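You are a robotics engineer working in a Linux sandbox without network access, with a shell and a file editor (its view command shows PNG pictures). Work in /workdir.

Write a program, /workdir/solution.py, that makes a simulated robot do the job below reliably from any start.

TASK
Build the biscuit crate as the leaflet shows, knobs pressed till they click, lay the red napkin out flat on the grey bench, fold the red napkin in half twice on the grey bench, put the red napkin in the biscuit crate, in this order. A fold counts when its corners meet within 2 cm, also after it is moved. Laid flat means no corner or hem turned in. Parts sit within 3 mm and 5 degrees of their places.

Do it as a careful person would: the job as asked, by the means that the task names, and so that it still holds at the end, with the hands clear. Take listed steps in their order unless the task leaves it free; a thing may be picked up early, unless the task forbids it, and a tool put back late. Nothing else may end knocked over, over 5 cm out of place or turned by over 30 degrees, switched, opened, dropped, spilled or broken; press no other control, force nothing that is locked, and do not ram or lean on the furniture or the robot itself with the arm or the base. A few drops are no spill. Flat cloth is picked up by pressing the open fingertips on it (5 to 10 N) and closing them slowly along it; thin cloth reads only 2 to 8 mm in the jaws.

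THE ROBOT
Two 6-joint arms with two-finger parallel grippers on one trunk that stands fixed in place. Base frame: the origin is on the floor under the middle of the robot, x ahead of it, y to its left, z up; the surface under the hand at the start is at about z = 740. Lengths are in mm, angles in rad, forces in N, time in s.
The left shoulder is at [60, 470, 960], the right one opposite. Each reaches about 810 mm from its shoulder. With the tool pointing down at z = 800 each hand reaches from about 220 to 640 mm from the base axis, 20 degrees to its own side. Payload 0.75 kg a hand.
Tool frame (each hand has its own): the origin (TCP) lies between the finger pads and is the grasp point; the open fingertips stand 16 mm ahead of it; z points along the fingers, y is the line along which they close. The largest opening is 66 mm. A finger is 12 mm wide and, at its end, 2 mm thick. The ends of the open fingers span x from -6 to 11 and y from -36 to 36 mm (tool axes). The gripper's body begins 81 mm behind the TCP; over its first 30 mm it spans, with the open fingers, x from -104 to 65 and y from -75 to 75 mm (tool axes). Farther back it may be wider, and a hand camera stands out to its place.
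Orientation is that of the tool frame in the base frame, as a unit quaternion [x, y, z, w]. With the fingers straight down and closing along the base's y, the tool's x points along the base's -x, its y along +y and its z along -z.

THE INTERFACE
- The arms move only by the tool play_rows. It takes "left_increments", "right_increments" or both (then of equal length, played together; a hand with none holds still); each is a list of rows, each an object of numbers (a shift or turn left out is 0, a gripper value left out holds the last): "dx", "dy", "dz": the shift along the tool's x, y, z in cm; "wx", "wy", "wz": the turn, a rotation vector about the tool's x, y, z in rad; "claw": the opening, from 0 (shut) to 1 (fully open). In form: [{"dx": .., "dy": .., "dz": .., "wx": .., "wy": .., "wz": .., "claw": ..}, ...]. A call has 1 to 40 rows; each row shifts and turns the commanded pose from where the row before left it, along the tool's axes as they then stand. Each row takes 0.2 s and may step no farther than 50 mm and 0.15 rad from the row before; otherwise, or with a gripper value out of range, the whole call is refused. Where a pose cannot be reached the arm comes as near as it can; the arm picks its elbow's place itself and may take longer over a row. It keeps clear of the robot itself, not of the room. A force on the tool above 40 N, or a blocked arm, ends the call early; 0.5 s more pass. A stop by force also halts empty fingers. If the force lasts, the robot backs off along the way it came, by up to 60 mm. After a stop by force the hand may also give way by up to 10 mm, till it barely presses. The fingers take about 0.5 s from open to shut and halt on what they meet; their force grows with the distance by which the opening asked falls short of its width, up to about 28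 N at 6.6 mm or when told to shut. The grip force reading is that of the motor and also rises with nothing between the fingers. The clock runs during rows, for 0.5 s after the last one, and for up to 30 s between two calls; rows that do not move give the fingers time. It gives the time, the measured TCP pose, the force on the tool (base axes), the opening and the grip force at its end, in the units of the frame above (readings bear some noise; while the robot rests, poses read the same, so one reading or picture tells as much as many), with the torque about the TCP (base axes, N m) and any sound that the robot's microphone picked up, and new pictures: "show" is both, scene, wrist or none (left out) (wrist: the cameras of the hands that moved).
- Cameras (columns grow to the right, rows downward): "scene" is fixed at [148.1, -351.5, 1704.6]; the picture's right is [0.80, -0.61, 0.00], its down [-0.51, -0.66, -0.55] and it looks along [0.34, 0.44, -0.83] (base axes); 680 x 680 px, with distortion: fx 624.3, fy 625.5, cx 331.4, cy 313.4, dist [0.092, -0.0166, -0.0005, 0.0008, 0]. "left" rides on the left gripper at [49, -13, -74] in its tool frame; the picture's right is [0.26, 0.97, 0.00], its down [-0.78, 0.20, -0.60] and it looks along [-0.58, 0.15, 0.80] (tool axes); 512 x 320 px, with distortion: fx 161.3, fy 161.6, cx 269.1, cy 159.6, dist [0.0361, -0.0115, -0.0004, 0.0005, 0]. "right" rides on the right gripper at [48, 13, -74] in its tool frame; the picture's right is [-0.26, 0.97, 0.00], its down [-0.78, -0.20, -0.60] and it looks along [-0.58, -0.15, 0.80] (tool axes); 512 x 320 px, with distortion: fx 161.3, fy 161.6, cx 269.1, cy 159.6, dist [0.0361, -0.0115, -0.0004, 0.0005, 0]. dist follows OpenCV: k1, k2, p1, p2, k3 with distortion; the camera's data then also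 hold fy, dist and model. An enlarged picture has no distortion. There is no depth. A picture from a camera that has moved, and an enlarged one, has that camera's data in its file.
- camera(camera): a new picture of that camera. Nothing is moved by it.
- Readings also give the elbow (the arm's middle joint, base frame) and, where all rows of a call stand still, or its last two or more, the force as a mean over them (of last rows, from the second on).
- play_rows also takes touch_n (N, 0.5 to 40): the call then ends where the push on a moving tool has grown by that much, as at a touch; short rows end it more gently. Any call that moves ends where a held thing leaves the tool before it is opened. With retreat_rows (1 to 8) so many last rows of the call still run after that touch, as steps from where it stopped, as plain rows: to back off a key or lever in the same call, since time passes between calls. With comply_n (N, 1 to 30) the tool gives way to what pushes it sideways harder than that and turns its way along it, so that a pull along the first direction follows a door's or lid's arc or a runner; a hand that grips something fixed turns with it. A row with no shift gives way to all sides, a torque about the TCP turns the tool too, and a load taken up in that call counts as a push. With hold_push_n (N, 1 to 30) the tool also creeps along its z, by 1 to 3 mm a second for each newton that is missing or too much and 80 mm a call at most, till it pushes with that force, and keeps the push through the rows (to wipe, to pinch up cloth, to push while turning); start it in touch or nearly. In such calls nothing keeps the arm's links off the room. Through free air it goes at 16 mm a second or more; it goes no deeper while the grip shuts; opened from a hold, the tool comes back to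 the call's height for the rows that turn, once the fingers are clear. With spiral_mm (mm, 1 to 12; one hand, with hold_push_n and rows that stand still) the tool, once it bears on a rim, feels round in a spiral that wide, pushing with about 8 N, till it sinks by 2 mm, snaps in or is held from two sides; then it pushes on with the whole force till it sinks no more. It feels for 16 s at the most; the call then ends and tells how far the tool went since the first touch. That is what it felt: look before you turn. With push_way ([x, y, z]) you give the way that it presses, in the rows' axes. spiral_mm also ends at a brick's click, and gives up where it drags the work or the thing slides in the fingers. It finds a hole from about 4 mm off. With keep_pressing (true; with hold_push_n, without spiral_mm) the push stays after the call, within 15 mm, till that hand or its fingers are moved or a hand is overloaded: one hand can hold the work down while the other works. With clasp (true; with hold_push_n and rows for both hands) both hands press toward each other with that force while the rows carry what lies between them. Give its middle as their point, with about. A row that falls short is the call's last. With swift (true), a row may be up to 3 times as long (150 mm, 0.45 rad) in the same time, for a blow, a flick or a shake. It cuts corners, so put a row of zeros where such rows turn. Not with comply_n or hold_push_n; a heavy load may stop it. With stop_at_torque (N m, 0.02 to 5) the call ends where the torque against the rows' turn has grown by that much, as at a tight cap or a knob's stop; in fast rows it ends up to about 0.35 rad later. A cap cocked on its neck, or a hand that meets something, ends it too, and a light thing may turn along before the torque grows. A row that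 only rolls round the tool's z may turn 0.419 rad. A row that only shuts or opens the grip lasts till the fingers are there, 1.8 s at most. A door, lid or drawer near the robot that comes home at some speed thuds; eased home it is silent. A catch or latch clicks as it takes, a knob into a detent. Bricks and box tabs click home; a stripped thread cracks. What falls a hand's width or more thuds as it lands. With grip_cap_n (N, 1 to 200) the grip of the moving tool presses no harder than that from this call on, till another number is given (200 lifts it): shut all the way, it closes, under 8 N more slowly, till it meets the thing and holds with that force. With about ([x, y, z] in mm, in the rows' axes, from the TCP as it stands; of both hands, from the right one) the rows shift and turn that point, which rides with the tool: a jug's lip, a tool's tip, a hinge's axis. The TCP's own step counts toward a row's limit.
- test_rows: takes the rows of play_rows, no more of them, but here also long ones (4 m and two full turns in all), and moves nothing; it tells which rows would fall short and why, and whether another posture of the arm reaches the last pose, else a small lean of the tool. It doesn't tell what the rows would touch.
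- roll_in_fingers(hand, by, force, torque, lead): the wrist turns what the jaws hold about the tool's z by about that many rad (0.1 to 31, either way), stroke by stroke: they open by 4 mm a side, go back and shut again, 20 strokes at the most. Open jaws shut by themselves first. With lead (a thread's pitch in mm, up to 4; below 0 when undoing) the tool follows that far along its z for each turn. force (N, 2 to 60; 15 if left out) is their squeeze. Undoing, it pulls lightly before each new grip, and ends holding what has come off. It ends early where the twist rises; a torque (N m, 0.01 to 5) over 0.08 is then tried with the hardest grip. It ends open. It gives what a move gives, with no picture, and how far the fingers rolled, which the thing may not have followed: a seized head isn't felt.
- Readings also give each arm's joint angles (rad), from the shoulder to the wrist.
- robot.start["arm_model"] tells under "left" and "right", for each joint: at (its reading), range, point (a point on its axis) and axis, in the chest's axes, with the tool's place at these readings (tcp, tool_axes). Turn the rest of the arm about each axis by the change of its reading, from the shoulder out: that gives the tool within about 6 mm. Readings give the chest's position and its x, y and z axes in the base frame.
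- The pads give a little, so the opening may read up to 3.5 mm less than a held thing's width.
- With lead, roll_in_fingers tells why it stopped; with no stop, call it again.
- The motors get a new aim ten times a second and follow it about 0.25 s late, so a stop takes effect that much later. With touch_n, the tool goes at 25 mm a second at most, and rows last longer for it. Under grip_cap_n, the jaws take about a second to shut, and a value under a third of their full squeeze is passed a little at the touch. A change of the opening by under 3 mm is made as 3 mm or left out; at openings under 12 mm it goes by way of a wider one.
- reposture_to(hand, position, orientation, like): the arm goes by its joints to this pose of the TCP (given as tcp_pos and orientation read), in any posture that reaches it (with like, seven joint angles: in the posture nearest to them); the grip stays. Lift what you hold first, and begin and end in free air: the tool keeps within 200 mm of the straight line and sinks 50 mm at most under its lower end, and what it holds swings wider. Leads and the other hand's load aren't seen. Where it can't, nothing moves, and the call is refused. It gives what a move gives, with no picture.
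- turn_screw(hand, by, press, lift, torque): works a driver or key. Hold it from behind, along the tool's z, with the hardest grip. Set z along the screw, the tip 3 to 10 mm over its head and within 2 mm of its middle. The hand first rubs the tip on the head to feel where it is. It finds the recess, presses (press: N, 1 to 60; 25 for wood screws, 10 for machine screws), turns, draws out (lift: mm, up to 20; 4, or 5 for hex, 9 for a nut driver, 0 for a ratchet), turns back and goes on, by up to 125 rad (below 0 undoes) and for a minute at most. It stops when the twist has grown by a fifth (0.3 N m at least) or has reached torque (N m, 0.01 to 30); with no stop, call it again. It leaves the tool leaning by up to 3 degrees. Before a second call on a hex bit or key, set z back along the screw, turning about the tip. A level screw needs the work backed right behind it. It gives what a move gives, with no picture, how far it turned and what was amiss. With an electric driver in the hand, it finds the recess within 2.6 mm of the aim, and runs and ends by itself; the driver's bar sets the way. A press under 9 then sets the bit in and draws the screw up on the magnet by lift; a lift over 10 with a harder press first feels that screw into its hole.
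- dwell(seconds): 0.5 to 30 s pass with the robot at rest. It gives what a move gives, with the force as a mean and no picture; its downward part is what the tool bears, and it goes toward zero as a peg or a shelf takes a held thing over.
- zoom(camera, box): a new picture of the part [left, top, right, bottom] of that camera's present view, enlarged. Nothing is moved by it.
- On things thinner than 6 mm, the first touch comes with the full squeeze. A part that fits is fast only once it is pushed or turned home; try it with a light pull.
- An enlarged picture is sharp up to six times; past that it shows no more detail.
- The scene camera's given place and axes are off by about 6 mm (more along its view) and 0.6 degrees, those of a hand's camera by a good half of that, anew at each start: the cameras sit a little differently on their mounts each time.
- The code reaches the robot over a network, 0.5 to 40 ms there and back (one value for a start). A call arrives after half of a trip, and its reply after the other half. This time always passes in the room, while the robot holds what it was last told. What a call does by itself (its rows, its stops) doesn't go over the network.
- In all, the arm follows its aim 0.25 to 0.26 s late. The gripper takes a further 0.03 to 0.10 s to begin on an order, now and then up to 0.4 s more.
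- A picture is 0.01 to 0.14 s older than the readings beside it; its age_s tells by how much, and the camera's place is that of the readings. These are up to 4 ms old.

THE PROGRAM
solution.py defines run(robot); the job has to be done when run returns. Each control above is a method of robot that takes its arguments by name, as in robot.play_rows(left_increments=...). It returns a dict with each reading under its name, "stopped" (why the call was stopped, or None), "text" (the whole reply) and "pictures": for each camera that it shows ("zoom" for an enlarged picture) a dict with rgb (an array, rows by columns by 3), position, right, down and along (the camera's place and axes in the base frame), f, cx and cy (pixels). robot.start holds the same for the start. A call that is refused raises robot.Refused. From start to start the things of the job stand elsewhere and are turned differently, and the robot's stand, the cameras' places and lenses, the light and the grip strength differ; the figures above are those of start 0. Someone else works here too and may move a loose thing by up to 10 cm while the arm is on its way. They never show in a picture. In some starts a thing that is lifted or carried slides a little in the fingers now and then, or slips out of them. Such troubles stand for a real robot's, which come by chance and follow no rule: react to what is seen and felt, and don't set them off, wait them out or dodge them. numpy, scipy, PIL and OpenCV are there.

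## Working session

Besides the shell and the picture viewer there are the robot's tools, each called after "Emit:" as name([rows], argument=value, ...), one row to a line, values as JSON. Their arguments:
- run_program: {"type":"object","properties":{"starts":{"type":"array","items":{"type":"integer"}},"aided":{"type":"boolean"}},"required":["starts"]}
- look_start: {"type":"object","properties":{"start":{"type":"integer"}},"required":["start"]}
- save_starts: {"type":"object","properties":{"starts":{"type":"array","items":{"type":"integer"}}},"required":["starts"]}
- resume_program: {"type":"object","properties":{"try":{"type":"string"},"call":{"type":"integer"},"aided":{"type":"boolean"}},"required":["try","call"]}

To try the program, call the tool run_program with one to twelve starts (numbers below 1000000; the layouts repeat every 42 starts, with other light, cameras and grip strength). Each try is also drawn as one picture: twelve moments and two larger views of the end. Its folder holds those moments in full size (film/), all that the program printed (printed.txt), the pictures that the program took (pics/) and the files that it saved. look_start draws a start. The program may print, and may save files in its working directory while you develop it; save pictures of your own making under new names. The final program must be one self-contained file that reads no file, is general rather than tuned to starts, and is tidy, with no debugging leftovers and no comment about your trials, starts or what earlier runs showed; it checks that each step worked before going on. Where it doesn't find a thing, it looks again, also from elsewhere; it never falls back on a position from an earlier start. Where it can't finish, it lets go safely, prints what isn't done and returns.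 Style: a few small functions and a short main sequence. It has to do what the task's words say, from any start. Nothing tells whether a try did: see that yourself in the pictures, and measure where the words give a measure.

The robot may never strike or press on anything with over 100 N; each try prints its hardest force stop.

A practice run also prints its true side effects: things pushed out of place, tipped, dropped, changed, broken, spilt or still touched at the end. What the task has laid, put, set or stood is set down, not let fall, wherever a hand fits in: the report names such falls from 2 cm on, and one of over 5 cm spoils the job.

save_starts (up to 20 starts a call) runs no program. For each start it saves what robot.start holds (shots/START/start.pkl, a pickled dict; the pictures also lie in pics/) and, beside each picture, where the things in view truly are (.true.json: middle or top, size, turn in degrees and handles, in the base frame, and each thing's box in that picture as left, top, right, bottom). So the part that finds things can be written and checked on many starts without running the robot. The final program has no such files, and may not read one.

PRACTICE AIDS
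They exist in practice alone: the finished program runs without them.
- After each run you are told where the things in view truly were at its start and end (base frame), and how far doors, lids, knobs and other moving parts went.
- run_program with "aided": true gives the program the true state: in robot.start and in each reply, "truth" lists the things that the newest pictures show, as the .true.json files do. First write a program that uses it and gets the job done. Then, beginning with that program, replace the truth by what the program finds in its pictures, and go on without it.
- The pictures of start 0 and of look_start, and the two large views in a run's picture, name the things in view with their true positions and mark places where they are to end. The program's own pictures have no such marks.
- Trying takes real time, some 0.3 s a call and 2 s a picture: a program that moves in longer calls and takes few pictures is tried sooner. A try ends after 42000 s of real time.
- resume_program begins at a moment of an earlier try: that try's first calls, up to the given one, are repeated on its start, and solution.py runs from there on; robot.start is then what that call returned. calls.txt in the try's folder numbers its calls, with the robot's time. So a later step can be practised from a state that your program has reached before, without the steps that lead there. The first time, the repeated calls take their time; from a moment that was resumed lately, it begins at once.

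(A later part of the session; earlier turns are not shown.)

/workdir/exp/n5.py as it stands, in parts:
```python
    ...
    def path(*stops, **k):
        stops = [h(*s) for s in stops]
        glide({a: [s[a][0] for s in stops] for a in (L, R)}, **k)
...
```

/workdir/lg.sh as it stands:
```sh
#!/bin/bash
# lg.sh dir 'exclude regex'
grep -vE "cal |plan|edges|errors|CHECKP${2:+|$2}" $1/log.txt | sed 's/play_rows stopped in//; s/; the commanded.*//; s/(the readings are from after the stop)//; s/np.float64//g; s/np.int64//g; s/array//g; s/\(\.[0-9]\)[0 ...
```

```bash
cd /workdir && ls runs/168_start115 | head -30; ls runs/168_start115/pics | head -20; ./lg.sh runs/168_start112 'zzzz' | sed -n '100,330p' | grep -v -E 'lean|misfit|watch' | cut -c1-200 | head -170
```

```text
built107.pkl
calls.txt
film
film.png
h0061_look.jpg
log.txt
pics
printed.txt
solution.py
v0005_survey.jpg
v0057_look.jpg
v0057_look.pkl
v0061_look.pkl
v0083_look.jpg
v0083_look.pkl
v0086_look.jpg
v0086_look.pkl
v0108_look.jpg
v0108_look.pkl
v0111_look.jpg
v0111_look.pkl
v0133_look.jpg
v0133_look.pkl
v0136_look.jpg
v0136_look.pkl
v0158_look.jpg
v0158_look.pkl
v0161_look.jpg
v0161_look.pkl
000_left.json
000_left.png
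000_right.json
000_right.png
000_scene.json
000_scene.png
004_zoom.json
004_zoom.png
005_zoom.json
005_zoom.png
006_zoom.json
006_zoom.png
009_zoom.json
009_zoom.png
010_zoom.json
010_zoom.png
011_zoom.json
011_zoom.png
012_zoom.json
012_zoom.png
 389 #355 == knob 4
 393 #359 spots [407.7 263.6 302.2 515.3 260.3 398.1 332.4 329.7]
 400 #365 knob [407.7 263.6 754. ] [0.49, 0.3, 0.25, 0.32] [408.1 265.1 750.5] tilt 100.53 27.58
 400 #366    best fit [0.73]
 400 #366 crate 0 0.73 [-0.1  0.8 -0.1]
 400 #366 rise 1.43
 400 #366 == knob 4
 410 #370 spots [260.4 398.4 407.6 263.6 302.5 515.7 332.4 329.8]
 419 #377 knob [260.4 398.4 754. ] [0.87, 0.53, 0.46, 0.32] [259.7 400.4 748.7] tilt 82.25 -129.46
 419 #378    best fit [0.71]
 419 #378 crate 0 0.71 [ 0.1  0.3 -0. ]
 419 #378 rise 2.06
 433 #384 pick 0.87 [-0.2 -0.7  0.7] [ 1.2 -1.  -0.2] tool [ 0.1  0.3 -0.9] [-0.7 -0.7 -0.3]
 436 #385 at l p [259.4 394.4 764.1] err [ 1.  -0.4  1.1] [-0.2 -0.6 -0. ] F [ 2.4 -1.2  5. ] w 31.10
 437 #386 shut l p [258.9 394.7 763.5] err [ 0.5 -0.1  0.5] [-0.3 -0.5 -0. ] F [-0.7  0.5  6.5] w 20.70
 439 #387    TRUTH red corner knob [257. 400. 769.]
 440 #388 seat [289.6 -39.1 806.6] tool [-0.3 -0.8 -0.4] [-0.2 -0.4  0.9]
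 440 #388    raised left 12.50 12.50
 449 #395   peg 0.78 [0.8, 0.69] moved [-0.6  1.1 -1.4  2.2  0.3  0. ] off [-0.8  1.3 22.9] axis [ 0.1 -2.4] err [-0.3  0.1 -0.7] F [-6.3  7.4  4.6]
 452 #399   peg 0.74 [0.81, 0.71] moved [ 0.1 -0.  -0.1  0.   0.3 -0. ] off [-0.5  0.2 15.4] axis [0.4 0.1] err [-0.5  0.2 -0.6] F [-7.4  7.4  4.4]
 455 #402   peg 0.73 [0.87, 0.7] moved [-0.1  0.4  0.2  1.1 -0.9  0. ] off [ 3.2 -2.3 10.1] axis [-0.9 -0.1] err [ 3.2 -2.3  8.7] F [-5.   8.4 11.6]
 461 #405   peg 0.71 [0.85, 0.69] moved [ 0.2  0.7  0.1  1.8 -0.7  0. ] off [ 3.9 -3.8 10. ] axis [-0.7 -0.8] err [ 3.6 -4.1  8.7] F [ 2.9 -1.5  6.3]
 464 #407    best fit [0.62]
 464 #407 crate 0 0.62 [-0.5 -0.4  0. ]
 466 #411   peg 0.72 [0.82, 0.71] moved [-0.7  0.6  0.3  2.7 -0.4  0. ] off [-0.6 -0.7 25.6] axis [-0.8 -3.2] err [ 0.  -1.4  0.4] F [-6.3  7.6  5. ]
 470 #415   peg 0.76 [0.84, 0.69] moved [ 0.5  0.  -0.2  0.1  0.1 -0. ] off [ 1.  -1.1 17. ] axis [0.1 0.3] err [ 0.5 -1.   1.2] F [-5.8  5.5  4.6]
 473 #418   peg 0.77 [0.88, 0.71] moved [-0.1  0.6  0.1  1.5 -0.5 -0. ] off [ 0.5 -0.3  8.9] axis [-0.2 -0.7] err [ 0.6 -0.6  7.6] F [-7.3 11.1 11. ]
 479 #421   peg 0.75 [0.92, 0.76] moved [ 0.   1.2  0.6  3.3 -1.7  0. ] off [ 0.3 -0.1  1.9] axis [-1.6 -3.1] err [ 0.3 -1.3  0.2] F [-4.2  5.6  5.7]
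 485 #425    raised left 12.50 12.50
 492 #431   press look 0.84 [-0.1 -0.8  0. ]
 500 #436    SOUND heard: snap
 504 #438 == knob 3
 508 #442 spots [302.4 515.7 407.5 263.4 332.3 329.9]
 516 #451 knob [302.4 515.7 754. ] [0.52, 0.8, 0.53, 0.25] [302.2 519.5 749.9] tilt 81.30 29.28
 516 #452    best fit [0.73]
 516 #452 crate 0 0.73 [-0.  -0.4  0.1]
 516 #452 rise 0.89
 528 #458 pick 0.84 [0.1 0.  0.1] [ 1.  -1.8 -0.1] tool [-0.1 -0.  -1. ] [-0.9 -0.5  0.1]
 531 #459 at l p [308.8 522.8 763.6] err [ 0.1 -0.3  0.2] [ 0.1  0.2 -0. ] F [-1.2  0.7  3.6] w 31.10
 533 #460 shut l p [309.2 522.4 763.2] err [ 0.4 -0.7 -0.1] [-0.2  0.3 -0.2] F [-2.3 -0.3  4.8] w 20.70
 534 #461    TRUTH red corner knob [302. 517. 769.]
 540 #465    TRUTH red corner knob [394. 363. 799.]
 542 #466    TRUTH red corner knob [393. 364. 771.]
 549 #468 == knob 3
 552 #472 spots [407.7 263.5 394.5 365.5 332.4 329.8]
 560 #478 knob [394.5 365.5 770. ] [0.36, 0.7, 0.41, 0.24] [394.2 365.6 768.9] tilt 79.47 90.90
 560 #479    best fit [0.73]
 560 #479 crate 0 0.73 [-0. -0. -0.]
 560 #479 rise 1.89
 573 #485 pick 0.90 [0.5 0.5 0.7] [ 0.1  0.1 -0.6] tool [ 0.  -0.6 -0.8] [ 0.  -0.8  0.6]
 575 #486 at l p [395.5 378.1 777. ] err [ 1.  -0.4  0.3] [0.3 0.1 0.5] F [-7.8  1.1  5.6] w 30.60
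 577 #487 shut l p [396.  378.1 776.7] err [ 1.5 -0.3  0. ] [ 0.2 -0.4 -0.1] F [-5.4 -0.2  5.1] w 20.70
 580 #489 seat [519.2 -40.7 806.6] tool [ 0.4 -0.6 -0.7] [-0.4  0.6 -0.7]
 587 #495   peg 0.82 [0.73, 0.92] moved [-0.5 -0.8  0.8  2.6  1.   0. ] off [-2.4  0.1 23.2] axis [ 1.1 -2.9] err [-1.9  0.8 -2.5] F [ 3.  -1.8  4.1]
 590 #499   peg 0.81 [0.83, 0.91] moved [-0.2 -0.   0.  -0.2  0.4  0. ] off [-0.5  1.3 15.4] axis [0.5 0.2] err [-0.3  1.3 -0.6] F [-0.9  0.5  4.3]
 594 #502   peg 0.77 [0.96, 0.91] moved [ 0.5 -0.1  0.1 -0.3 -0.7 -0. ] off [0.1 0.1 1.1] axis [-0.7  0.1] err [-0.4  0.1  0. ] F [-4.7  5.3  5.2]
 605 #510   press look 0.68 [0.7 0.2 0. ]
 612 #514    SOUND heard: snap
 618 #517 == knob 2
 621 #521 spots [407.7 263.5 332.4 329.8]
 628 #527 knob [332.4 329.8 754. ] [0.89, 0.3, 0.49, 0.32] [331.2 326.7 757.4] tilt 81.61 16.76
 628 #528    best fit [0.71]
 628 #528 crate 0 0.71 [0.5 0.6 0.1]
 628 #528 rise 1.42
 639 #533 pick 1.00 [ 0.3 -0.2  0.1] [-0.5  1.7  0.1] tool [-0.4 -0.1 -0.9] [-0.8 -0.3  0.5]
 641 #534 at l p [342.2 328.2 763.9] err [-0.  -1.6 -2. ] [-0.1  0.1 -0.1] F [-7.5  2.6  4.4] w 30.60
 643 #535 shut l p [343.3 327.7 763.4] err [ 1.1 -2.  -2.5] [-0.1 -0.4 -0.1] F [-1.5  1.4  4.4] w 20.70
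 645 #536    TRUTH red corner knob [329. 324. 780.]
 646 #537 seat [520.3 190.1 806.6] tool [-0.2 -0.8 -0.6] [ 0.2  0.6 -0.8]
 652 #542   peg 0.90 [0.73, 0.81] moved [ 1.5  1.9  0.1 -1.7 -0.1 -0. ] off [ 1.6  3.7 24.1] axis [-0.3  1.3] err [ 0.   1.6 -1. ] F [ 2.8 -0.4  3.3]
 655 #546   peg 0.88 [0.72, 0.84] moved [ 0.3  0.4 -0.1  1.2 -0.3 -0. ] off [-0.9  2.1 14.4] axis [-0.1 -1.5] err [-1.1  1.5 -1.5] F [-3.   1.6  4. ]
 659 #549   peg 0.83 [0.7, 0.83] moved [-0.   0.5 -0.2  1.6 -0.2  0. ] off [-0.1  0.6  1.5] axis [-0.2 -1.3] err [-0.1  0.2  0.7] F [2.9 0.5 5. ]
 665 #553    raised left 2.50 2.50
 671 #559   press look 0.70 [-1.1 -0.3  0. ]
 680 #565    SOUND heard: snap
 685 #567 == knob 1
 688 #571 spots [407.7 263.5]
 695 #577 knob [407.7 263.5 754. ] [0.53, 0.27, 0.27, 0.34] [408.1 265.  750.5] tilt 100.08 27.90
 695 #578    best fit [0.68]
 695 #578 crate 0 0.68 [ 0.1 -0.5  0.1]
 695 #578 rise 1.40
 695 #578 == knob 1
 703 #582 spots None
 703 #583    best fit [0.75]
 703 #583 crate 0 0.75 [-0.1  0.2 -0. ]
 703 #583 == knob 1
 706 #587 spots [407.6 263.5]
 712 #593 knob [407.6 263.5 754. ] [0.5, 0.26, 0.25, 0.36] [408.3 264.9 750.4] tilt 100.43 27.76
 712 #594    best fit [0.78]
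 712 #594 crate 0 0.78 [ 1.2 -1.2  0.6]
 712 #594 rise 1.50
 712 #594 == knob 1
 721 #598 spots [407.5 263.4]
 728 #604 knob [407.5 263.4 754. ] [0.5, 0.28, 0.27, 0.37] [408.2 264.8 750.4] tilt 100.91 27.79
 728 #605    best fit [0.75]
 728 #605 crate 0 0.75 [0.6 1.4 0.3]
 728 #605 rise 1.50
 728 #605 == knob 1
 736 #609 spots [407.7 263.6]
 743 #615 knob [407.7 263.6 754. ] [0.52, 0.31, 0.28, 0.33] [408.3 265.  750.3] tilt 100.46 27.60
 743 #616    best fit [0.7]
 743 #616 crate 0 0.70 [ 0.1 -1.2  0. ]
 743 #616 rise 1.58
 743 #616 == knob 1
 751 #620 spots None
 751 #621    best fit [0.81]
 751 #621 crate 0 0.81 [-1.6  0.9 -0.8]
 751 #621 == knob 1
 754 #625 spots [407.7 263.5]
 761 #631 knob [407.7 263.5 754. ] [0.5, 0.29, 0.24, 0.31] [408.1 264.9 750.8] tilt 101.72 27.68
 761 #632    best fit [0.73]
 761 #632 crate 0 0.73 [-0.1  0.1 -0.1]
 761 #632 rise 1.21
 761 #632 == knob 1
 769 #636 spots [407.5 263.4]
 776 #642 knob [407.5 263.4 754. ] [0.52, 0.3, 0.24, 0.32] [408.1 264.9 750.2] tilt 100.26 27.93
 776 #643    best fit [0.81]
 776 #643 crate 0 0.81 [ 1.3 -1.2  0.5]
 776 #643 rise 1.69
 776 #643 == knob 1
 784 #647 spots [407.7 263.5]
 791 #653 knob [407.7 263.5 754. ] [0.53, 0.26, 0.25, 0.34] [408.1 265.1 750.4] tilt 98.16 27.99
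 791 #654    best fit [0.84]
 791 #654 crate 0 0.84 [0.3 1.4 0.2]
 791 #654 rise 1.33
 791 #654 == knob 1
 799 #658 spots None
 799 #659    best fit [0.73]
 799 #659 crate 0 0.73 [-1.6 -0.3 -0.8]
 799 #659 == knob 1
 802 #663 spots [407.6 263.5]
 809 #669 knob [407.6 263.5 754. ] [0.5, 0.3, 0.27, 0.32] [408.2 265.  750.5] tilt 100.04 27.96
 809 #670    best fit [0.8]
 809 #670 crate 0 0.80 [ 1.  -1.2  0.5]
 809 #670 rise 1.40
 809 #670 == knob 1
 818 #674 spots [407.5 263.4]
 824 #680 knob [407.5 263.4 754. ] [0.47, 0.26, 0.27, 0.32] [408.3 264.9 750.3] tilt 98.61 28.00
 824 #681    best fit [0.73]
 824 #681 crate 0 0.73 [ 0.1 -0.   0.1]
 824 #681 rise 1.50
 824 #681 == knob 1
 833 #685 spots [407.7 263.5]
 840 #691 knob [407.7 263.5 754. ] [0.54, 0.26, 0.27, 0.3] [408.1 264.8 750.3] tilt 101.00 27.79
 840 #692    best fit [0.79]
 840 #692 crate 0 0.79 [0.3 1.4 0.1]
 840 #692 rise 1.68
 840 #692 == knob 1
 848 #696 spots None
 848 #697    best fit [0.74]
 848 #697 crate 0 0.74 [-1.6 -0.1 -0.8]
 848 #697 == knob 1
 851 #701 spots [407.7 263.5]
 858 #707 knob [407.7 263.5 754. ] [0.49, 0.29, 0.25, 0.33] [408.  265.1 750.8] tilt 100.22 27.81
 858 #708    best fit [0.79]
 858 #708 crate 0 0.79 [ 1.3 -1.2  0.5]
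 858 #708 rise 1.09
 858 #708 RETRY fit_knobs not all knobs are on
 873 #715 == knob 1
 875 #719 spots [407.6 263.5]
 881 #725 knob [407.6 263.5 754. ] [0.54, 0.26, 0.26, 0.37] [408.  265.  750.5] tilt 99.29 28.02
 881 #726    best fit [0.67]
 881 #726 crate 0 0.67 [-1.2  1.  -0.6]
 881 #726 rise 1.30
 881 #726 == knob 1
 889 #730 spots [407.5 263.4]
 896 #736 knob [407.5 263.4 754. ] [0.51, 0.28, 0.24, 0.32] [408.2 265.  750.3] tilt 98.93 27.87
 896 #737    best fit [0.71]
 896 #737 crate 0 0.71 [-0.1  0.2  0. ]
 896 #737 rise 1.53
```

```bash
cd /workdir && cat lib/h_cell.py; grep -n "def search" -A40 lib/e_fit.py
```

```text
# ---------------------------------------------------------------- looking

CLOSE = (3, 1.5, 0.8, 0.6)               # how far (mm) the rounds of a fit look for an edge
NEAR = (8, 5) + CLOSE
FAR = (30, 20, 12) + NEAR
PATIENCE = 7000.0                        # seconds after which nothing is begun anew


class Cell:
    """The robot, and what is known of the things on the bench."""

    def __init__(self, robot):
        self.robot = robot
        self.arms = self.left, self.right = Arm(robot, "left"), Arm(robot, "right")
        self.scene = Camera(robot, "scene")
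        self.scene_eye = self.scene.first.eye
        self.things, self.base, self.rack = [], None, None
        self.watcher = self.right        # the arm whose camera is on the crate
        self.chance = np.random.default_rng(0)     # varies the way of a renewed attempt
        self.missed = []                 # places where the napkin has just not been got hold of
        self.layings = 0                 # how often in a row the open napkin has been laid out anew
        self.unpressed = None            # a knob that is on its peg but not yet pressed home
        self.bench_end = -np.inf         # where the bench ends on the right, once that has been seen
        self.built = {}                  # the parts on the base, each with its place in the base's frame

    def has_time(self, overtime=0.0):
        return max(arm.clock for arm in self.arms) < PATIENCE + overtime

    def other(self, arm):
        return self.left if arm is self.right else self.right

    def note_wall(self):
        """The room's left wall lies beyond the board of parts."""
        self.left.wall = max(WALL, self.rack.T[1, 3] + 234)

    def place_crate(self, T):
        self.base.T = T
        for part, place in self.built.items():
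            part.T = T @ place

    def views(self, regions, arms=(), scene=True, trust=1.0):
        """Enlarged pictures of each region (a set of points), each with a Guess of its camera."""
        views = []
        if scene:
            eye = Guess(self.scene_eye, None, 0.3 * trust, 0.02 * trust)
            views += [(self.scene.shoot(self.scene.box_round(points, eye.T)), eye) for points in regions]
        for arm in arms:
            pictures = [arm.camera.shoot(arm.camera.box_round(points, arm.eye(arm.joints))) for points in regions]
            eye = Guess(arm.eye(arm.joints_of(pictures[len(pictures) // 2])), None, trust, 0.15 * trust)
            views += [(picture, eye) for picture in pictures]
        return views

    def fit(self, views, things, reaches=NEAR):
        fit(views, things, [t for t in self.things if t not in things], reaches)


def aimed(arm, target, distance, bearing, elevation, roll=0.0, off=25.0):
    """The tool pose from which the hand's camera sees the target clear of the fingers."""
    sight = -(np.cos(np.radians(elevation)) * level(bearing) + np.sin(np.radians(elevation)) * Z)
    right = unit(np.cross(Z, sight))
    axes = np.column_stack([right, np.cross(sight, right), sight]) @ turn(Z, roll) @ turn(X, -off)
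    return frame(target - distance * sight, axes) @ inv(arm.mount)


def park(*arms):
    for arm in arms:
        T = frame([250, 470 if arm.side == "left" else -450, 1020], pointing_down())
        if not np.allclose(arm.goal, T):
            arm.swing(T)


def clear_view(cell, middle):
    """Takes the hands to where they hide least of a place from the scene camera."""
    arm, eye = cell.right, cell.scene_eye[:3, 3]
    sights = unit(np.r_[middle[:2], BENCH] + block(*[np.linspace(-210, 210, 11)] * 2, [0]) - eye)

    def hidden(T):
        body = arm.bones(arm.posture(T)).reshape(-1, 3) - eye
        return np.mean(np.linalg.norm(np.cross(sights[:, None], body), axis=-1).min(1) < 65)

    park(*cell.arms)
    rest = min(arm.goal, frame([230, -620, 950], pointing_down(-40)), frame([760, -450, 930], pointing_down(0, 50)), key=hidden)
    if rest is not arm.goal:
        arm.swing(rest)


def anchor(cell):
    """Shifts and turns all that has been measured, so that the shoulders come out where they truly are."""
    known = [arm for arm in cell.arms if len(arm.sightings) > 3]
    for _ in range(3 * bool(known)):
        true, found = (np.array([arm.shoulder + k * arm.errors[6:9] for arm in known]) * [1, 1, 0] for k in (0, 1))
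        T = frame(true.mean(0), turn(Z, heading(true[0] - true[-1]) - heading(found[0] - found[-1]))) @ frame(-found.mean(0))
        cell.scene_eye = T @ cell.scene_eye
        for thing in cell.things:
            thing.T = T @ thing.T
        for arm in cell.arms:
            arm.sightings = [(q, T @ eye, weights) for q, eye, weights in arm.sightings]
            arm.work_out_errors()
    cell.note_wall()


def calibrate(cell, arm):
    """Finds the errors of an arm's readings by looking at the crate's base from several sides."""
    base, side = cell.base, 1 if arm.side == "left" else -1
    for distance, turned, elevation, roll in ((300, 0, 55, 0), (260, 35, 65, 50), (300, -30, 45, -40), (240, 20, 80, -50),
                                              (360, 30, 40, 10), (260, -15, 60, 60), (330, 0, 70, 0)):
        target = base.T[:3, 3] + 30 * Z
        T = aimed(arm, target, distance, heading(arm.shoulder - target) + side * turned, elevation, side * roll)
        if arm.posture(T) is None:
            continue
        arm.swing(T)
        arm.grip(OPENING, 1)
        base.expect(base.T)
        picture = arm.camera.shoot()
        eye = Guess(arm.eye(arm.joints_of(picture)))
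        for _ in range(2 if len(arm.sightings) > 1 else 8):
            cell.fit([(picture, eye.expect(eye.T, 10, 4))], [base], (30,) + FAR)
        pictures = [arm.camera.shoot(arm.camera.box_round(apply(base.T, block(xs, ys, [0, 80])), eye.T, 0))
                    for xs in ((-140, -40), (40, 140)) for ys in ((-140, -40), (40, 140))]
        cell.fit([(picture, eye) for picture in pictures], [base], CLOSE)
        log('cal', arm.side, base.matched, base.seen, gap(eye.prior, eye.T)[:3], np.degrees(gap(eye.prior, eye.T)[3:]))
        if base.share > 0.45:
            arm.learn(arm.joints_of(pictures[2]), eye)
    anchor(cell)
    log('errors', np.degrees(arm.errors[:6]), arm.errors[6:12])
153:def search(picture, eye, things, reach, yaws, others=(), cell=2.5):
154-    """Shifts and turns a group of things over the bench to where its colours suit the picture best. Gives that score."""
155-    middle = np.vstack([t.corners for t in things]).mean(0)
156-    half = int(max(np.linalg.norm(t.corners - middle, axis=1).max() for t in things) / cell) + 25
157-    span = np.arange(-half - int(reach / cell), half + int(reach / cell)) * cell + cell / 2
158-    plane = middle + span[None, :, None] * X + span[:, None, None] * Y
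159-    at = (picture.project(plane, eye) - 0.5).astype(np.float32)
160-    flat = lambda image: cv2.remap(image, at, None, cv2.INTER_LINEAR)
161-    free = flat((1 - picture.likeness("robot")) * (paint(others, lambda p: picture.project(p, eye), eye, tuple(picture.size)) < 0))
162-    signs = {colour: (2 * flat(picture.likeness(colour)) - 1) * free for colour in {t.shape.colour for t in things} - {"grey"}}
163-    on_plane = lambda p: (eye[:2, 3] + (p - eye[:3, 3])[:, :2] * ((middle[2] - eye[2, 3]) / (p[:, 2:] - eye[2, 3])) - middle[:2]) / cell + half
164-    best = (-np.inf, None)
165-    for yaw in yaws:
166-        motion = frame(middle, turn(Z, yaw)) @ frame(-middle)
167-        labels = paint([Guess(motion @ t.T, t.shape) for t in things], on_plane, eye, (2 * half, 2 * half))
168-        ring = cv2.dilate(np.uint8(labels >= 0), np.ones((11, 11))) & (labels < 0)
169-        score = 0
170-        for colour, sign in signs.items():
171-            own = np.isin(labels, [k for k, t in enumerate(things) if t.shape.colour == colour])
172-            weights = own / max(own.sum(), 200) - 0.5 * ring / ring.sum()
173-            score = score + cv2.matchTemplate(sign, weights.astype(np.float32), cv2.TM_CCORR) / (1.5 * len(signs))
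174-        _, top, _, (column, row) = cv2.minMaxLoc(score)
175-        best = max(best, (top, shifted(motion, (np.array([column, row, int(reach / cell)]) - int(reach / cell)) * cell)), key=lambda b: b[0])
176-    for thing in things:
177-        thing.T = best[1] @ thing.T
178-    return best[0]
```

View /workdir/runs/168_start115/v0005_survey.jpg

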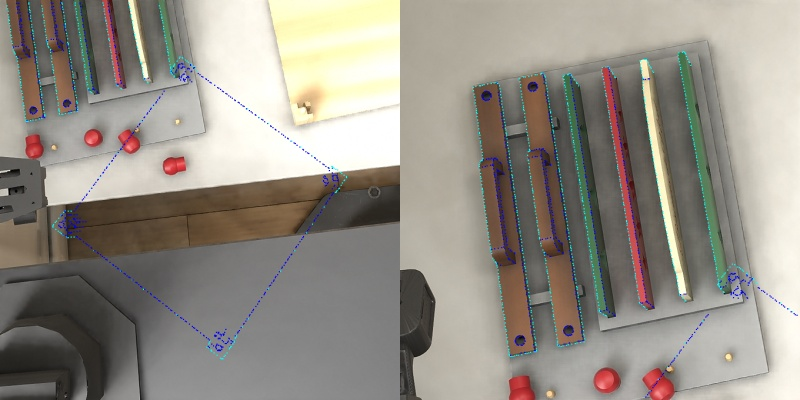

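View /workdir/runs/168_start115/pics/004_zoom.png

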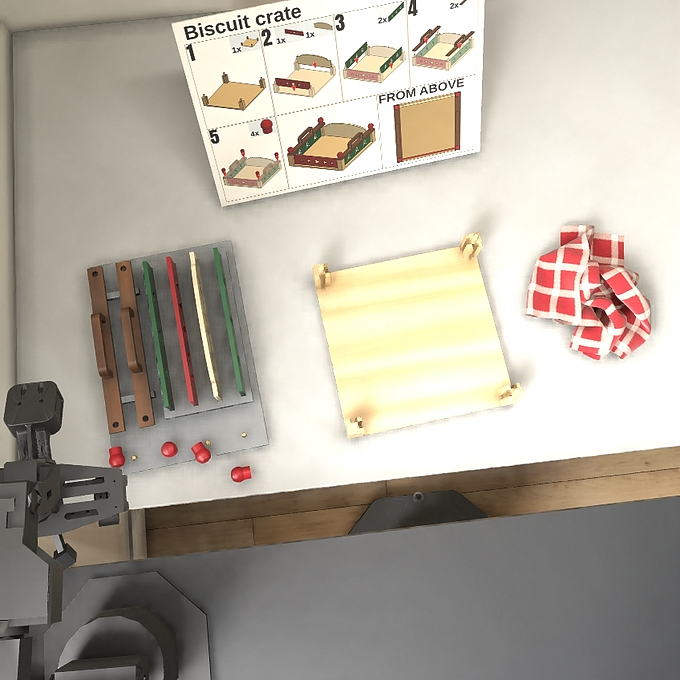

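```bash
cd /workdir && grep -E 'plan' runs/168_start112/log.txt | head -40 | cut -c1-150; ls runs/168_start112 | grep knob | head; cat lib/c_eye.py
```

```text
  54 #89   plan right 0.05 [ 467.1 -144.9  742.    -0.     0.    68. ] -1
  59 #92   plan right 0.05 [ 467.5 -145.1  742.    -0.     0.    68. ] -1
 113 #119 plan 0.20 0
 126 #130 plan 2.67 1.23
 171 #167 plan 0.32 0.00
 216 #204 plan 0.20 0.00
 260 #241 plan 4.05 1.93
 304 #278 plan 0.26 0.00
 346 #315 plan 3.93 1.93
 400 #366 plan inf
 400 #366 plan rest 82 inf
 400 #366 plan rest 100.53 inf
 419 #378 plan 6.35
 483 #424 press plan 0.49 left [ 0.  -0.1 -1. ] [1.  0.3 0. ]
 516 #452 plan 9.04
 516 #452 plan rest 82 3.48
 560 #479 plan 3.52
 598 #505 press plan 6.20 right [ 0.3  0.2 -0.9] [-0.5  0.9  0. ]
 628 #528 plan 4.49
 664 #552 press plan 0.16 left [ 0.1 -0.  -1. ] [0.5 0.9 0. ]
 695 #578 plan inf
 695 #578 plan rest 82 inf
 695 #578 plan rest 100.08 inf
 712 #594 plan inf
 712 #594 plan rest 82 inf
 712 #594 plan rest 100.43 inf
 728 #605 plan inf
 728 #605 plan rest 82 inf
 728 #605 plan rest 100.91 inf
 743 #616 plan inf
 743 #616 plan rest 82 inf
 743 #616 plan rest 100.46 inf
 761 #632 plan inf
 761 #632 plan rest 82 inf
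 761 #632 plan rest 101.72 inf
 776 #643 plan inf
 776 #643 plan rest 82 inf
 776 #643 plan rest 100.26 inf
 791 #654 plan inf
 791 #654 plan rest 82 inf
v0365_knob.jpg
v0377_knob.jpg
v0451_knob.jpg
v0478_knob.jpg
v0527_knob.jpg
v0577_knob.jpg
v0593_knob.jpg
v0604_knob.jpg
v0615_knob.jpg
v0631_knob.jpg


# ---------------------------------------------------------------- cameras

def ramp(values, low, high):
    return np.clip((values - low) / (high - low), 0, 1)


class Picture:
    """A picture and the pose of its camera (eye: x to the right, y down, z along the view)."""

    def __init__(self, data, white=(1.0, 1.0, 1.0)):
        self.rgb = np.asarray(data["rgb"])
        self.white = white #D
        self.f, self.centre = float(data["f"]), np.array([data["cx"], data["cy"]], float)
        axes = np.column_stack([data["right"], data["down"], data["along"]])
        self.eye = frame(data["position"], Rotation.from_matrix(axes).as_matrix())
        self.size = np.array(self.rgb.shape[1::-1])
        self.smooth = cv2.GaussianBlur(self.rgb.astype(np.float32), (0, 0), 0.8)
        logs = np.log(self.smooth / np.float32(white) + 4)
        self.redness, self.warmth = logs[..., 0] - logs[..., 1], logs[..., 0] - logs[..., 2]
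        self.known = {}

    def likeness(self, colour):
        """For each pixel, from 0 to 1, how much it looks like a part of this colour."""
        if colour not in self.known:
            red, warm, light = self.redness, self.warmth, self.smooth.max(2)
            self.known[colour] = {
                "red": lambda: ramp(red, 0.35, 0.6) * ramp(warm - red, 0.35, 0.2),
                "pink": lambda: ramp(red, 0.06, 0.14) * ramp(warm - red, 0.3, 0.2),
                "green": lambda: ramp(-red, 0.12, 0.3),
                "wood": lambda: ramp(warm, 0.12, 0.28) * ramp(red, 0.45, 0.33) * ramp(red, -0.05, 0.0),
                "cream": lambda: ramp(warm, 0.04, 0.12) * ramp(warm, 0.5, 0.32) * ramp(red, 0.17, 0.09) * ramp(red, -0.1, -0.04),
                "brown": lambda: ramp(red, 0.17, 0.28) * ramp(red, 0.75, 0.6) * ramp(warm - red, 0.03, 0.1),
                "robot": lambda: ramp(light, 70, 45) * ramp(np.abs(warm) + np.abs(red), 0.3, 0.15),
            }[colour]().astype(np.float32)
        return self.known[colour]

    def project(self, points, eye):
        local = apply(inv(eye), points)
        return self.centre + self.f * local[..., :2] / np.maximum(local[..., 2:], 1.0)

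    def rays(self, pixels, eye):
        flat = (np.asarray(pixels, float) - self.centre) / self.f
        return unit(np.concatenate([flat, np.ones_like(flat[..., :1])], -1)) @ eye[:3, :3].T

    def on_level(self, pixels, eye, height):
        """Where the rays through the pixels meet a level plane."""
        rays = self.rays(pixels, eye)
        return eye[:3, 3] + rays * ((height - eye[2, 3]) / np.minimum(rays[..., 2:], -1e-3))

    def bench_colour(self):
        """The colour cast: the commonest hue on the grey bench."""
        grid = np.mgrid[:self.size[0]:4, :self.size[1]:4].reshape(2, -1).T
        colours = self.smooth[grid[:, 1], grid[:, 0]]
        on_bench = np.all(np.abs(self.on_level(grid, self.eye, BENCH)[:, :2] - [620, 50]) < [360, 520], axis=1)
        casts = (colours / (colours[:, 1:2] + 1))[on_bench & (colours.min(1) > 60) & (colours.max(1) < 250)]
        alike = np.abs(casts[::7, None] - casts).max(2) < 0.04
        return np.median(casts[alike[alike.sum(1).argmax()]], axis=0)


class Camera:
    """One of the three cameras; it takes enlarged pictures, which have no distortion."""

    def __init__(self, robot, name):
        data = robot.start["pictures"][name]
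        self.robot, self.name, self.dist = robot, name, data.get("dist", [0, 0])
        self.first = Picture(data)
        self.white = self.first.bench_colour()

    def shoot(self, box=None):
        box = (0, 0, *self.first.size) if box is None else box
        return Picture(self.robot.zoom(camera=self.name, box=[int(v) for v in box])["pictures"]["zoom"], self.white)

    def box_round(self, points, eye, margin=0.15):
        """The box in the camera's view, of the view's own shape, that holds the points."""
        local, size = apply(inv(eye), points), self.first.size
        flat = local[:, :2] / np.maximum(local[:, 2:], 1.0)
        r2 = np.minimum((flat ** 2).sum(1, keepdims=True), 4)
        pixels = self.first.centre + self.first.f * flat * (1 + self.dist[0] * r2 + self.dist[1] * r2 ** 2)
        pixels = np.clip(pixels, 0, size)
        half = np.clip((np.ptp(pixels, axis=0) / size).max() * (1 + 2 * margin), 1 / 6.5, 1) * size / 2
        middle = np.clip((pixels.min(0) + pixels.max(0)) / 2, half, size - half)
        return np.r_[middle - half, middle + half].round()
```

```bash
cd /workdir && cat mk.sh; ls shots | wc -l; ls tmp/*.py | head -100 | tr '\n' ' '; cat > tmp/w115.py <<'E'
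import sys, json, glob, numpy as np, cv2
from PIL import Image
sys.path.insert(0,'/workdir')
import solution as S
def load(p):
    d=json.load(open(p+'.json')); d['rgb']=np.array(Image.open(p+'.png').convert('RGB')); return d
d=load('runs/168_start115/pics/000_scene'); print({k:v for k,v in d.items() if k!='rgb'})
E
python3 tmp/w115.py
```

```text
#!/bin/bash
# usage: mk.sh exp-file
cd /workdir; cat lib/[a-z]_*.py lib/dev.py "$@" > solution.py; python3 -c "import ast;ast.parse(open('solution.py').read())"
45
tmp/b.py tmp/c2.py tmp/c29.py tmp/c53.py tmp/cv.py tmp/e.py tmp/ed.py tmp/f1.py tmp/f2.py tmp/f2p.py tmp/f3.py tmp/fake9.py tmp/final.py tmp/fp.py tmp/hs.py tmp/ic.py tmp/k45.py tmp/k50.py tmp/k50b.py tmp/k50c.py tmp/l53.py tmp/lays.py tmp/lf.py tmp/lk9.py tmp/load9.py tmp/m1.py tmp/nt.py tmp/o_fold_corner.py tmp/o_fold_scoop.py tmp/ov.py tmp/pp.py tmp/prof.py tmp/pt.py tmp/rel.py tmp/st.py tmp/st2.py tmp/st3.py tmp/t.py tmp/t1.py tmp/t2.py tmp/t3.py tmp/t4.py tmp/t5.py tmp/t6.py tmp/t60.py tmp/t61.py tmp/t7.py tmp/v2.py tmp/vf.py tmp/vg.py tmp/wb.py tmp/xc.py {'position': [219.1, 193.7, 1867.7], 'right': [-0.1069, -0.9943, 0.0], 'down': [-0.9623, 0.1035, -0.2514], 'along': [0.2499, -0.0269, -0.9679], 'f': 756.7, 'cx': 331.4, 'cy': 313.4, 'fy': 758.1, 'dist': [0.092, -0.0166, -0.0005, 0.0008, 0], 'model': 'radial', 'age_s': 0.099}
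```

View /workdir/runs/168_start112/v0577_knob.jpg

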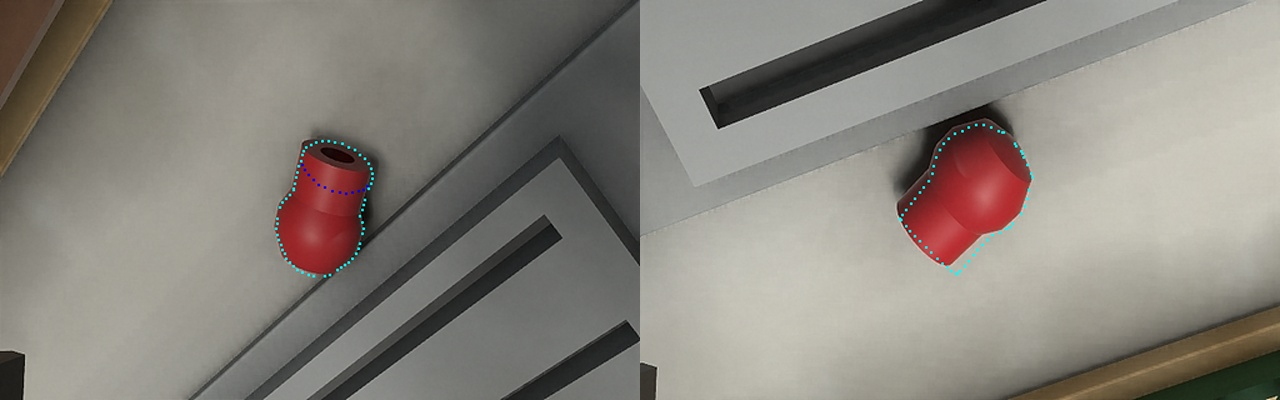

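```bash
cd /workdir && ./lg.sh runs/168_start117 'zzzz' | awk '/== knob 4/{p=1} p' | grep -v -E 'lean|misfit|watch|best fit|rise' | cut -c1-190 | head -110
```

```text
 398 #362 == knob 4
 402 #366 spots [316.2 376.  273.3 287.2 268.8 420.7 282.9 528.9]
 409 #372 knob [316.2 376.  754. ] [0.75, 0.27, 0.28, 0.22] [311.5 367.  759.3] tilt 0.99 32.75
 409 #373 crate 0 0.78 [-0.4 -0.1  0.1]
 421 #378 pick 0.70 [-0.8 -0.7 -0.5] [ 0.8 -1.1 -0. ] tool [-0.1  0.  -1. ] [-0.9  0.3  0.1]
 423 #379 at l p [316.3 365.2 773. ] err [1.5 0.1 0.4] [-0.1 -0.2 -0. ] F [ 1.8 -0.6  3.4] w 31.10
 425 #380 shut l p [316.1 365.3 772.8] err [1.3 0.1 0.2] [-0.  -0.1 -0. ] F [ 0.8 -0.4  8.3] w 20.80
 427 #381    TRUTH red corner knob [316. 363. 780.]
 428 #382 seat [290.  192.9 806.6] tool [-0.1  0.1 -1. ] [-0.6  0.8  0.1]
 433 #387   peg 0.72 [0.59, 0.61] moved [ 0.2  1.1 -1.8  0.2 -0.4  0. ] off [ 1.1 -0.  24.5] axis [-0.5 -0.1] err [ 0.8 -1.   1.3] F [-0.2 -2.8  3.5]
 436 #391   peg 0.72 [0.62, 0.67] moved [-0.2  0.6  0.2  1.   0.   0. ] off [-0.4  0.5 15.9] axis [-0.1 -0.8] err [-0.2  0.  -0.3] F [-1.5 -0.6  3.4]
 439 #394   peg 0.75 [0.64, 0.68] moved [ 0.1  0.3 -0.3  0.4  0.1 -0. ] off [-0.  -0.   1.5] axis [ 0.3 -0.3] err [ 0.  -0.3  0.8] F [ 0.7 -1.3  4. ]
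 447 #402   press look 0.72 [-0.8 -0.8  0. ]
 456 #408    SOUND heard: snap
 460 #410 == knob 3
 462 #414 spots [270.5 425.2 273.3 287.1 282.9 528.9]
 470 #421 knob [270.5 425.2 754. ] [0.85, 0.43, 0.22, 0.27] [268.1 424.6 748.2] tilt 82.51 21.99
 470 #422 crate 0 0.59 [ 0.2 -0.  -0.2]
 483 #428 pick 1.00 [-0.  -0.7  0.6] [-0.1  0.3 -0. ] tool [-0.5 -0.2 -0.8] [-0.8 -0.3  0.6]
 485 #429 at l p [281.8 428.3 757.2] err [ 2.4 -0.1  1. ] [ 0.1 -0.4 -0. ] F [-5.6  1.1  4.5] w 31.10
 487 #430 shut l p [282.3 428.2 757.1] err [ 3.  -0.1  0.9] [ 0.1 -0.4 -0. ] F [-4.6  1.1  5.3] w 20.80
 489 #431    TRUTH red corner knob [274. 420. 770.]
 490 #432 seat [289.1 -36.7 806.6] tool [ 0.7 -0.3 -0.7] [-0.6  0.3 -0.7]
 490 #432    raised left 5.00 5.00
 498 #439   peg 0.90 [0.72, 0.61] moved [-1.2  0.9 -4.2 -1.3 -1.6  0. ] off [-4.   1.9 18.9] axis [-1.5  1.3] err [-2.7  1.1 -1.9] F [-0.3 -0.5  3.8]
 501 #443   peg 0.88 [0.76, 0.6] moved [-0.1 -0.3 -0.4 -0.3 -0.5  0. ] off [ 0.2 -0.5 14.2] axis [-0.4  0.3] err [ 0.4 -0.2 -1.4] F [-1.4 10.1  2.4]
 504 #446   peg 0.81 [0.86, 0.65] moved [0.1 0.6 0.1 0.  0.2 0. ] off [-0.1  0.1  2. ] axis [ 0.3 -0.1] err [-0.2 -0.5  0.8] F [-1.  -2.6  3.9]
 514 #454   press look 0.71 [ 0.7 -1.5  0. ]
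 521 #458    SOUND heard: snap
 524 #460 == knob 2
 528 #464 spots [273.3 287.1 282.9 528.9]
 535 #470 knob [273.3 287.1 754. ] [0.52, 0.29, 0.31, 0.17] [273.1 289.8 750. ] tilt 100.18 -85.18
 535 #471 crate 0 0.73 [ 0.1 -0.3  0.1]
 545 #475 pick 0.62 [-0.6 -0.2  0.1] [-1.  -0.5  2.1] tool [-0.   0.1 -1. ] [-0.1  1.   0.1]
 547 #476 at l p [273.7 280.6 763.5] err [ 0.6 -1.4  1.3] [-0.1 -0.  -0.1] F [-0.3 -0.9  4.2] w 30.80
 549 #477 shut l p [274.5 279.9 762.9] err [ 1.4 -2.1  0.7] [-0.4 -0.3  0.1] F [ 0.5 -1.5  9.8] w 20.80
 550 #478    TRUTH red corner knob [277. 287. 770.]
 555 #481    TRUTH red corner knob [396. 362. 796.]
 558 #482    TRUTH red corner knob [398. 360. 772.]
 563 #484 == knob 2
 566 #488 spots [394.3 366.3 282.6 528.9]
 573 #494 knob [394.3 366.3 770. ] [0.56, 0.28, 0.2, 0.19] [391.7 365.1 769.4] tilt 96.37 -83.88
 573 #495 crate 0 0.72 [ 0.3  0.2 -0. ]
 585 #500 pick 0.46 [ 1.   0.1 -0.2] [ 0.1 -0.1  1. ] tool [-0.1  0.7 -0.7] [ 0.1 -0.7 -0.7]
 587 #501 at l p [393.9 355.7 778.8] err [0.3 0.  0.9] [-0.1 -0.3  0.2] F [-6.5  4.6  4. ] w 30.80
 589 #502 shut l p [394.9 355.8 778.3] err [1.2 0.1 0.3] [-0.3 -0.4  0.3] F [-6.3  3.   6. ] w 20.80
 592 #504 seat [520.8 191.9 806.6] tool [-0.3 -0.7 -0.7] [-0.3 -0.6  0.7]
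 592 #504    raised left 7.50 7.50
 600 #511   peg 0.61 [0.37, 0.74] moved [ 1.5 -1.4 -1.5 -0.7 -0.  -0. ] off [ 2.4 -0.5 21.9] axis [-0.1  0.4] err [ 0.9  0.8 -1.6] F [ 1.  -0.4  3.7]
 603 #515   peg 0.60 [0.39, 0.74] moved [-0.1 -0.1  0.  -0.6  0.3 -0. ] off [ 0.4 -1.7 14. ] axis [1.  2.4] err [ 0.4 -1.  -1.9] F [2.  0.5 3.4]
 608 #518   peg 0.73 [0.43, 0.73] moved [-0.7 -0.4  0.4 -1.2  2.2 -0. ] off [-1.1 -0.6 10.2] axis [2.1 1.9] err [-0.3  0.1  8.7] F [-7.3  4.3 12.5]
 614 #521   peg 0.47 [0.42, 0.72] moved [-0.6  0.   0.2  0.7  1.3 -0. ] off [-3.8 -7.   5.1] axis [ 2.8 -0.7] err [-2.3 -6.4  0.6] F [-0.5 -2.4  5.6]
 616 #523 crate 0 0.65 [-0.1  1.9  0.3]
 619 #527   peg 0.50 [0.4, 0.73] moved [-0.2 -0.1  0.  -0.4  0.9  0. ] off [-1.   0.4 27.8] axis [ 4.5 -1. ] err [-0.1  1.2 -0.5] F [ 0.2 -0.3  4. ]
 624 #531   peg 0.59 [0.44, 0.76] moved [-0.  -0.2 -0.  -0.7  0.1  0. ] off [-1.3 -0.1 13.5] axis [0.5 2.6] err [-0.9  0.8 -2.3] F [-5.5  1.4  2.3]
 628 #534   peg 0.55 [0.43, 0.71] moved [-0.1 -0.1  0.  -0.3  0.4 -0. ] off [ 0.4 -3.5 11.9] axis [0.7 2.1] err [ 0.7 -3.  10.6] F [-0.9  1.6 12.1]
 634 #537   peg 0.47 [0.45, 0.68] moved [-0.  0.  0.  0.  0.  0.] off [-0.2 -6.7 10.7] axis [-0.3  0.8] err [-0.  -6.4  8.3] F [-6.6  0.4  8.4]
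 637 #539 crate 0 0.58 [0.9 1.  0.5]
 640 #543   peg 0.52 [0.38, 0.74] moved [-0.2  0.1 -0.   0.4  0.8 -0. ] off [-1.5  0.6 26.9] axis [1.4 1.1] err [-0.8 -0.8  1.1] F [ 1.8 -0.8  4. ]
 644 #547   peg 0.57 [0.35, 0.73] moved [-0.1  0.  -0.   0.1  0.4 -0. ] off [-0.  -1.4 15.5] axis [ 1.  -0.1] err [ 0.4 -1.4 -0.7] F [-1.7  0.9  2.7]
 648 #550   peg 0.52 [0.38, 0.73] moved [ 0.1 -0.1 -0.  -0.2 -0.2  0. ] off [ 0.8 -1.   6.2] axis [-1.   1.3] err [ 0.5 -0.7  5.1] F [2.6 0.5 8.1]
 650 #552    TRUTH red corner knob [532. 217. 753.]
 657 #558   press look 0.00 [0. 0. 0.]
 658 #560 crate 0 0.62 [-0.5 -0.7 -0.3]
 664 #565   press look 0.00 [ 0. -0.  0.]
 665 #567 crate 0 0.64 [-0.2  0.  -0. ]
 670 #572   press look 0.00 [0. 0. 0.]
 671 #574 crate 0 0.61 [ 0.2 -0.  -0.1]
 675 #579   press look 0.00 [0. 0. 0.]
 676 #581 crate 0 0.60 [0.1 0.1 0.1]
 676 #581 NO CLICK
 676 #581 == knob 1
 680 #585 spots [523.8 223.  282.6 528.9]
 687 #591 knob [523.8 223.  754. ] [0.46, 0.72, 0.32, 0.67] [528.2 223.8 750.6] tilt 118.30 61.75
 687 #592 crate 0 0.64 [-0.1  0.   0. ]
 692 #595 crate 0 0.74 [-0.1 -0.2  0.1]
 692 #595 move [ -7.3 -77.5  -3.4]
 695 #598 crate 0 0.78 [-0.  -0.1  0. ]
 699 #600 post l p [289.6  75.4 782.1] err [-0.7 -0.3 -1.9] [ 0.1 -0.  -0.4] F [ 1.6 -3.3  7.8] w 4.90
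 703 #601    TRUTH crate base [401.  16. 779.]
 703 #601    TRUTH green fir side [406. -99. 775.]
 703 #601    TRUTH green fir side [395. 131. 775.]
 703 #601    TRUTH cream arched side [516.  22. 786.]
 703 #601    TRUTH red star side [286.  10. 775.]
 703 #602 crate 0 0.21 [0.3 2.7 0.3]
 703 #605 crate 1 0.33 [-2.7 -2.6  0.3]
 703 #609 crate 2 0.36 [-2.8 -0.9  0.4]
 703 #609   dragged [ -2.6 -17.5  -6.4] [-4.9 16.8  2.8]
 710 #611 crate 0 0.24 [-17.9  16.4   0.3]
 710 #614 crate 1 0.33 [-2.2 -2.  -0.1]
 710 #618 crate 2 0.39 [-1.9 -0.4  0. ]
 710 #618   dragged [ -3.  -12.2  -6. ] [-6.8 18.5  4.5]
 718 #620 crate 0 0.23 [ 1.6 -2.1  0.1]
 718 #623 crate 1 0.36 [ 0.8 -0.2 -0.1]
 718 #627 crate 2 0.38 [-0.1  1.  -0.1]
 718 #627   dragged [ -3.2 -11.6  -5.9] [-2.8 12.9  7.9]
 725 #629 crate 0 0.23 [ 0.8 -2.1  0.3]
 725 #632 crate 1 0.34 [ 0.2 -0.1 -0.2]
 725 #636 crate 2 0.33 [-1.6  1.3 -0.2]
 725 #636   dragged [ -2.  -11.   -5.8] [ 2.   3.4 10.5]
 735 #640 crate 0 0.70 [ 1.5  1.2 -0.3]
 735 #640 move [ -3.6 -12.2  -5.5]
 738 #643 crate 0 0.75 [0.2 0.  0. ]
 742 #645 post l p [286.6   6.9 782. ] err [-0.4  0.7 -2. ] [0.  0.3 0.3] F [ 0.6 -1.4  6.7] w 4.90
 743 #647 crate 0 0.23 [ 2.   0.  -0.7]
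 743 #650 crate 1 0.34 [-2.1 -1.6 -0.2]
 743 #654 crate 2 0.33 [-4.7 -3.7  2.5]
 743 #654   dragged [ -2.2 -11.6  -5.5] [  7.9 -11.1  -6.5]
 750 #656 crate 0 0.22 [-15.5  12.4   0.3]
 750 #659 crate 1 0.32 [-1.  -1.2 -0.6]
```

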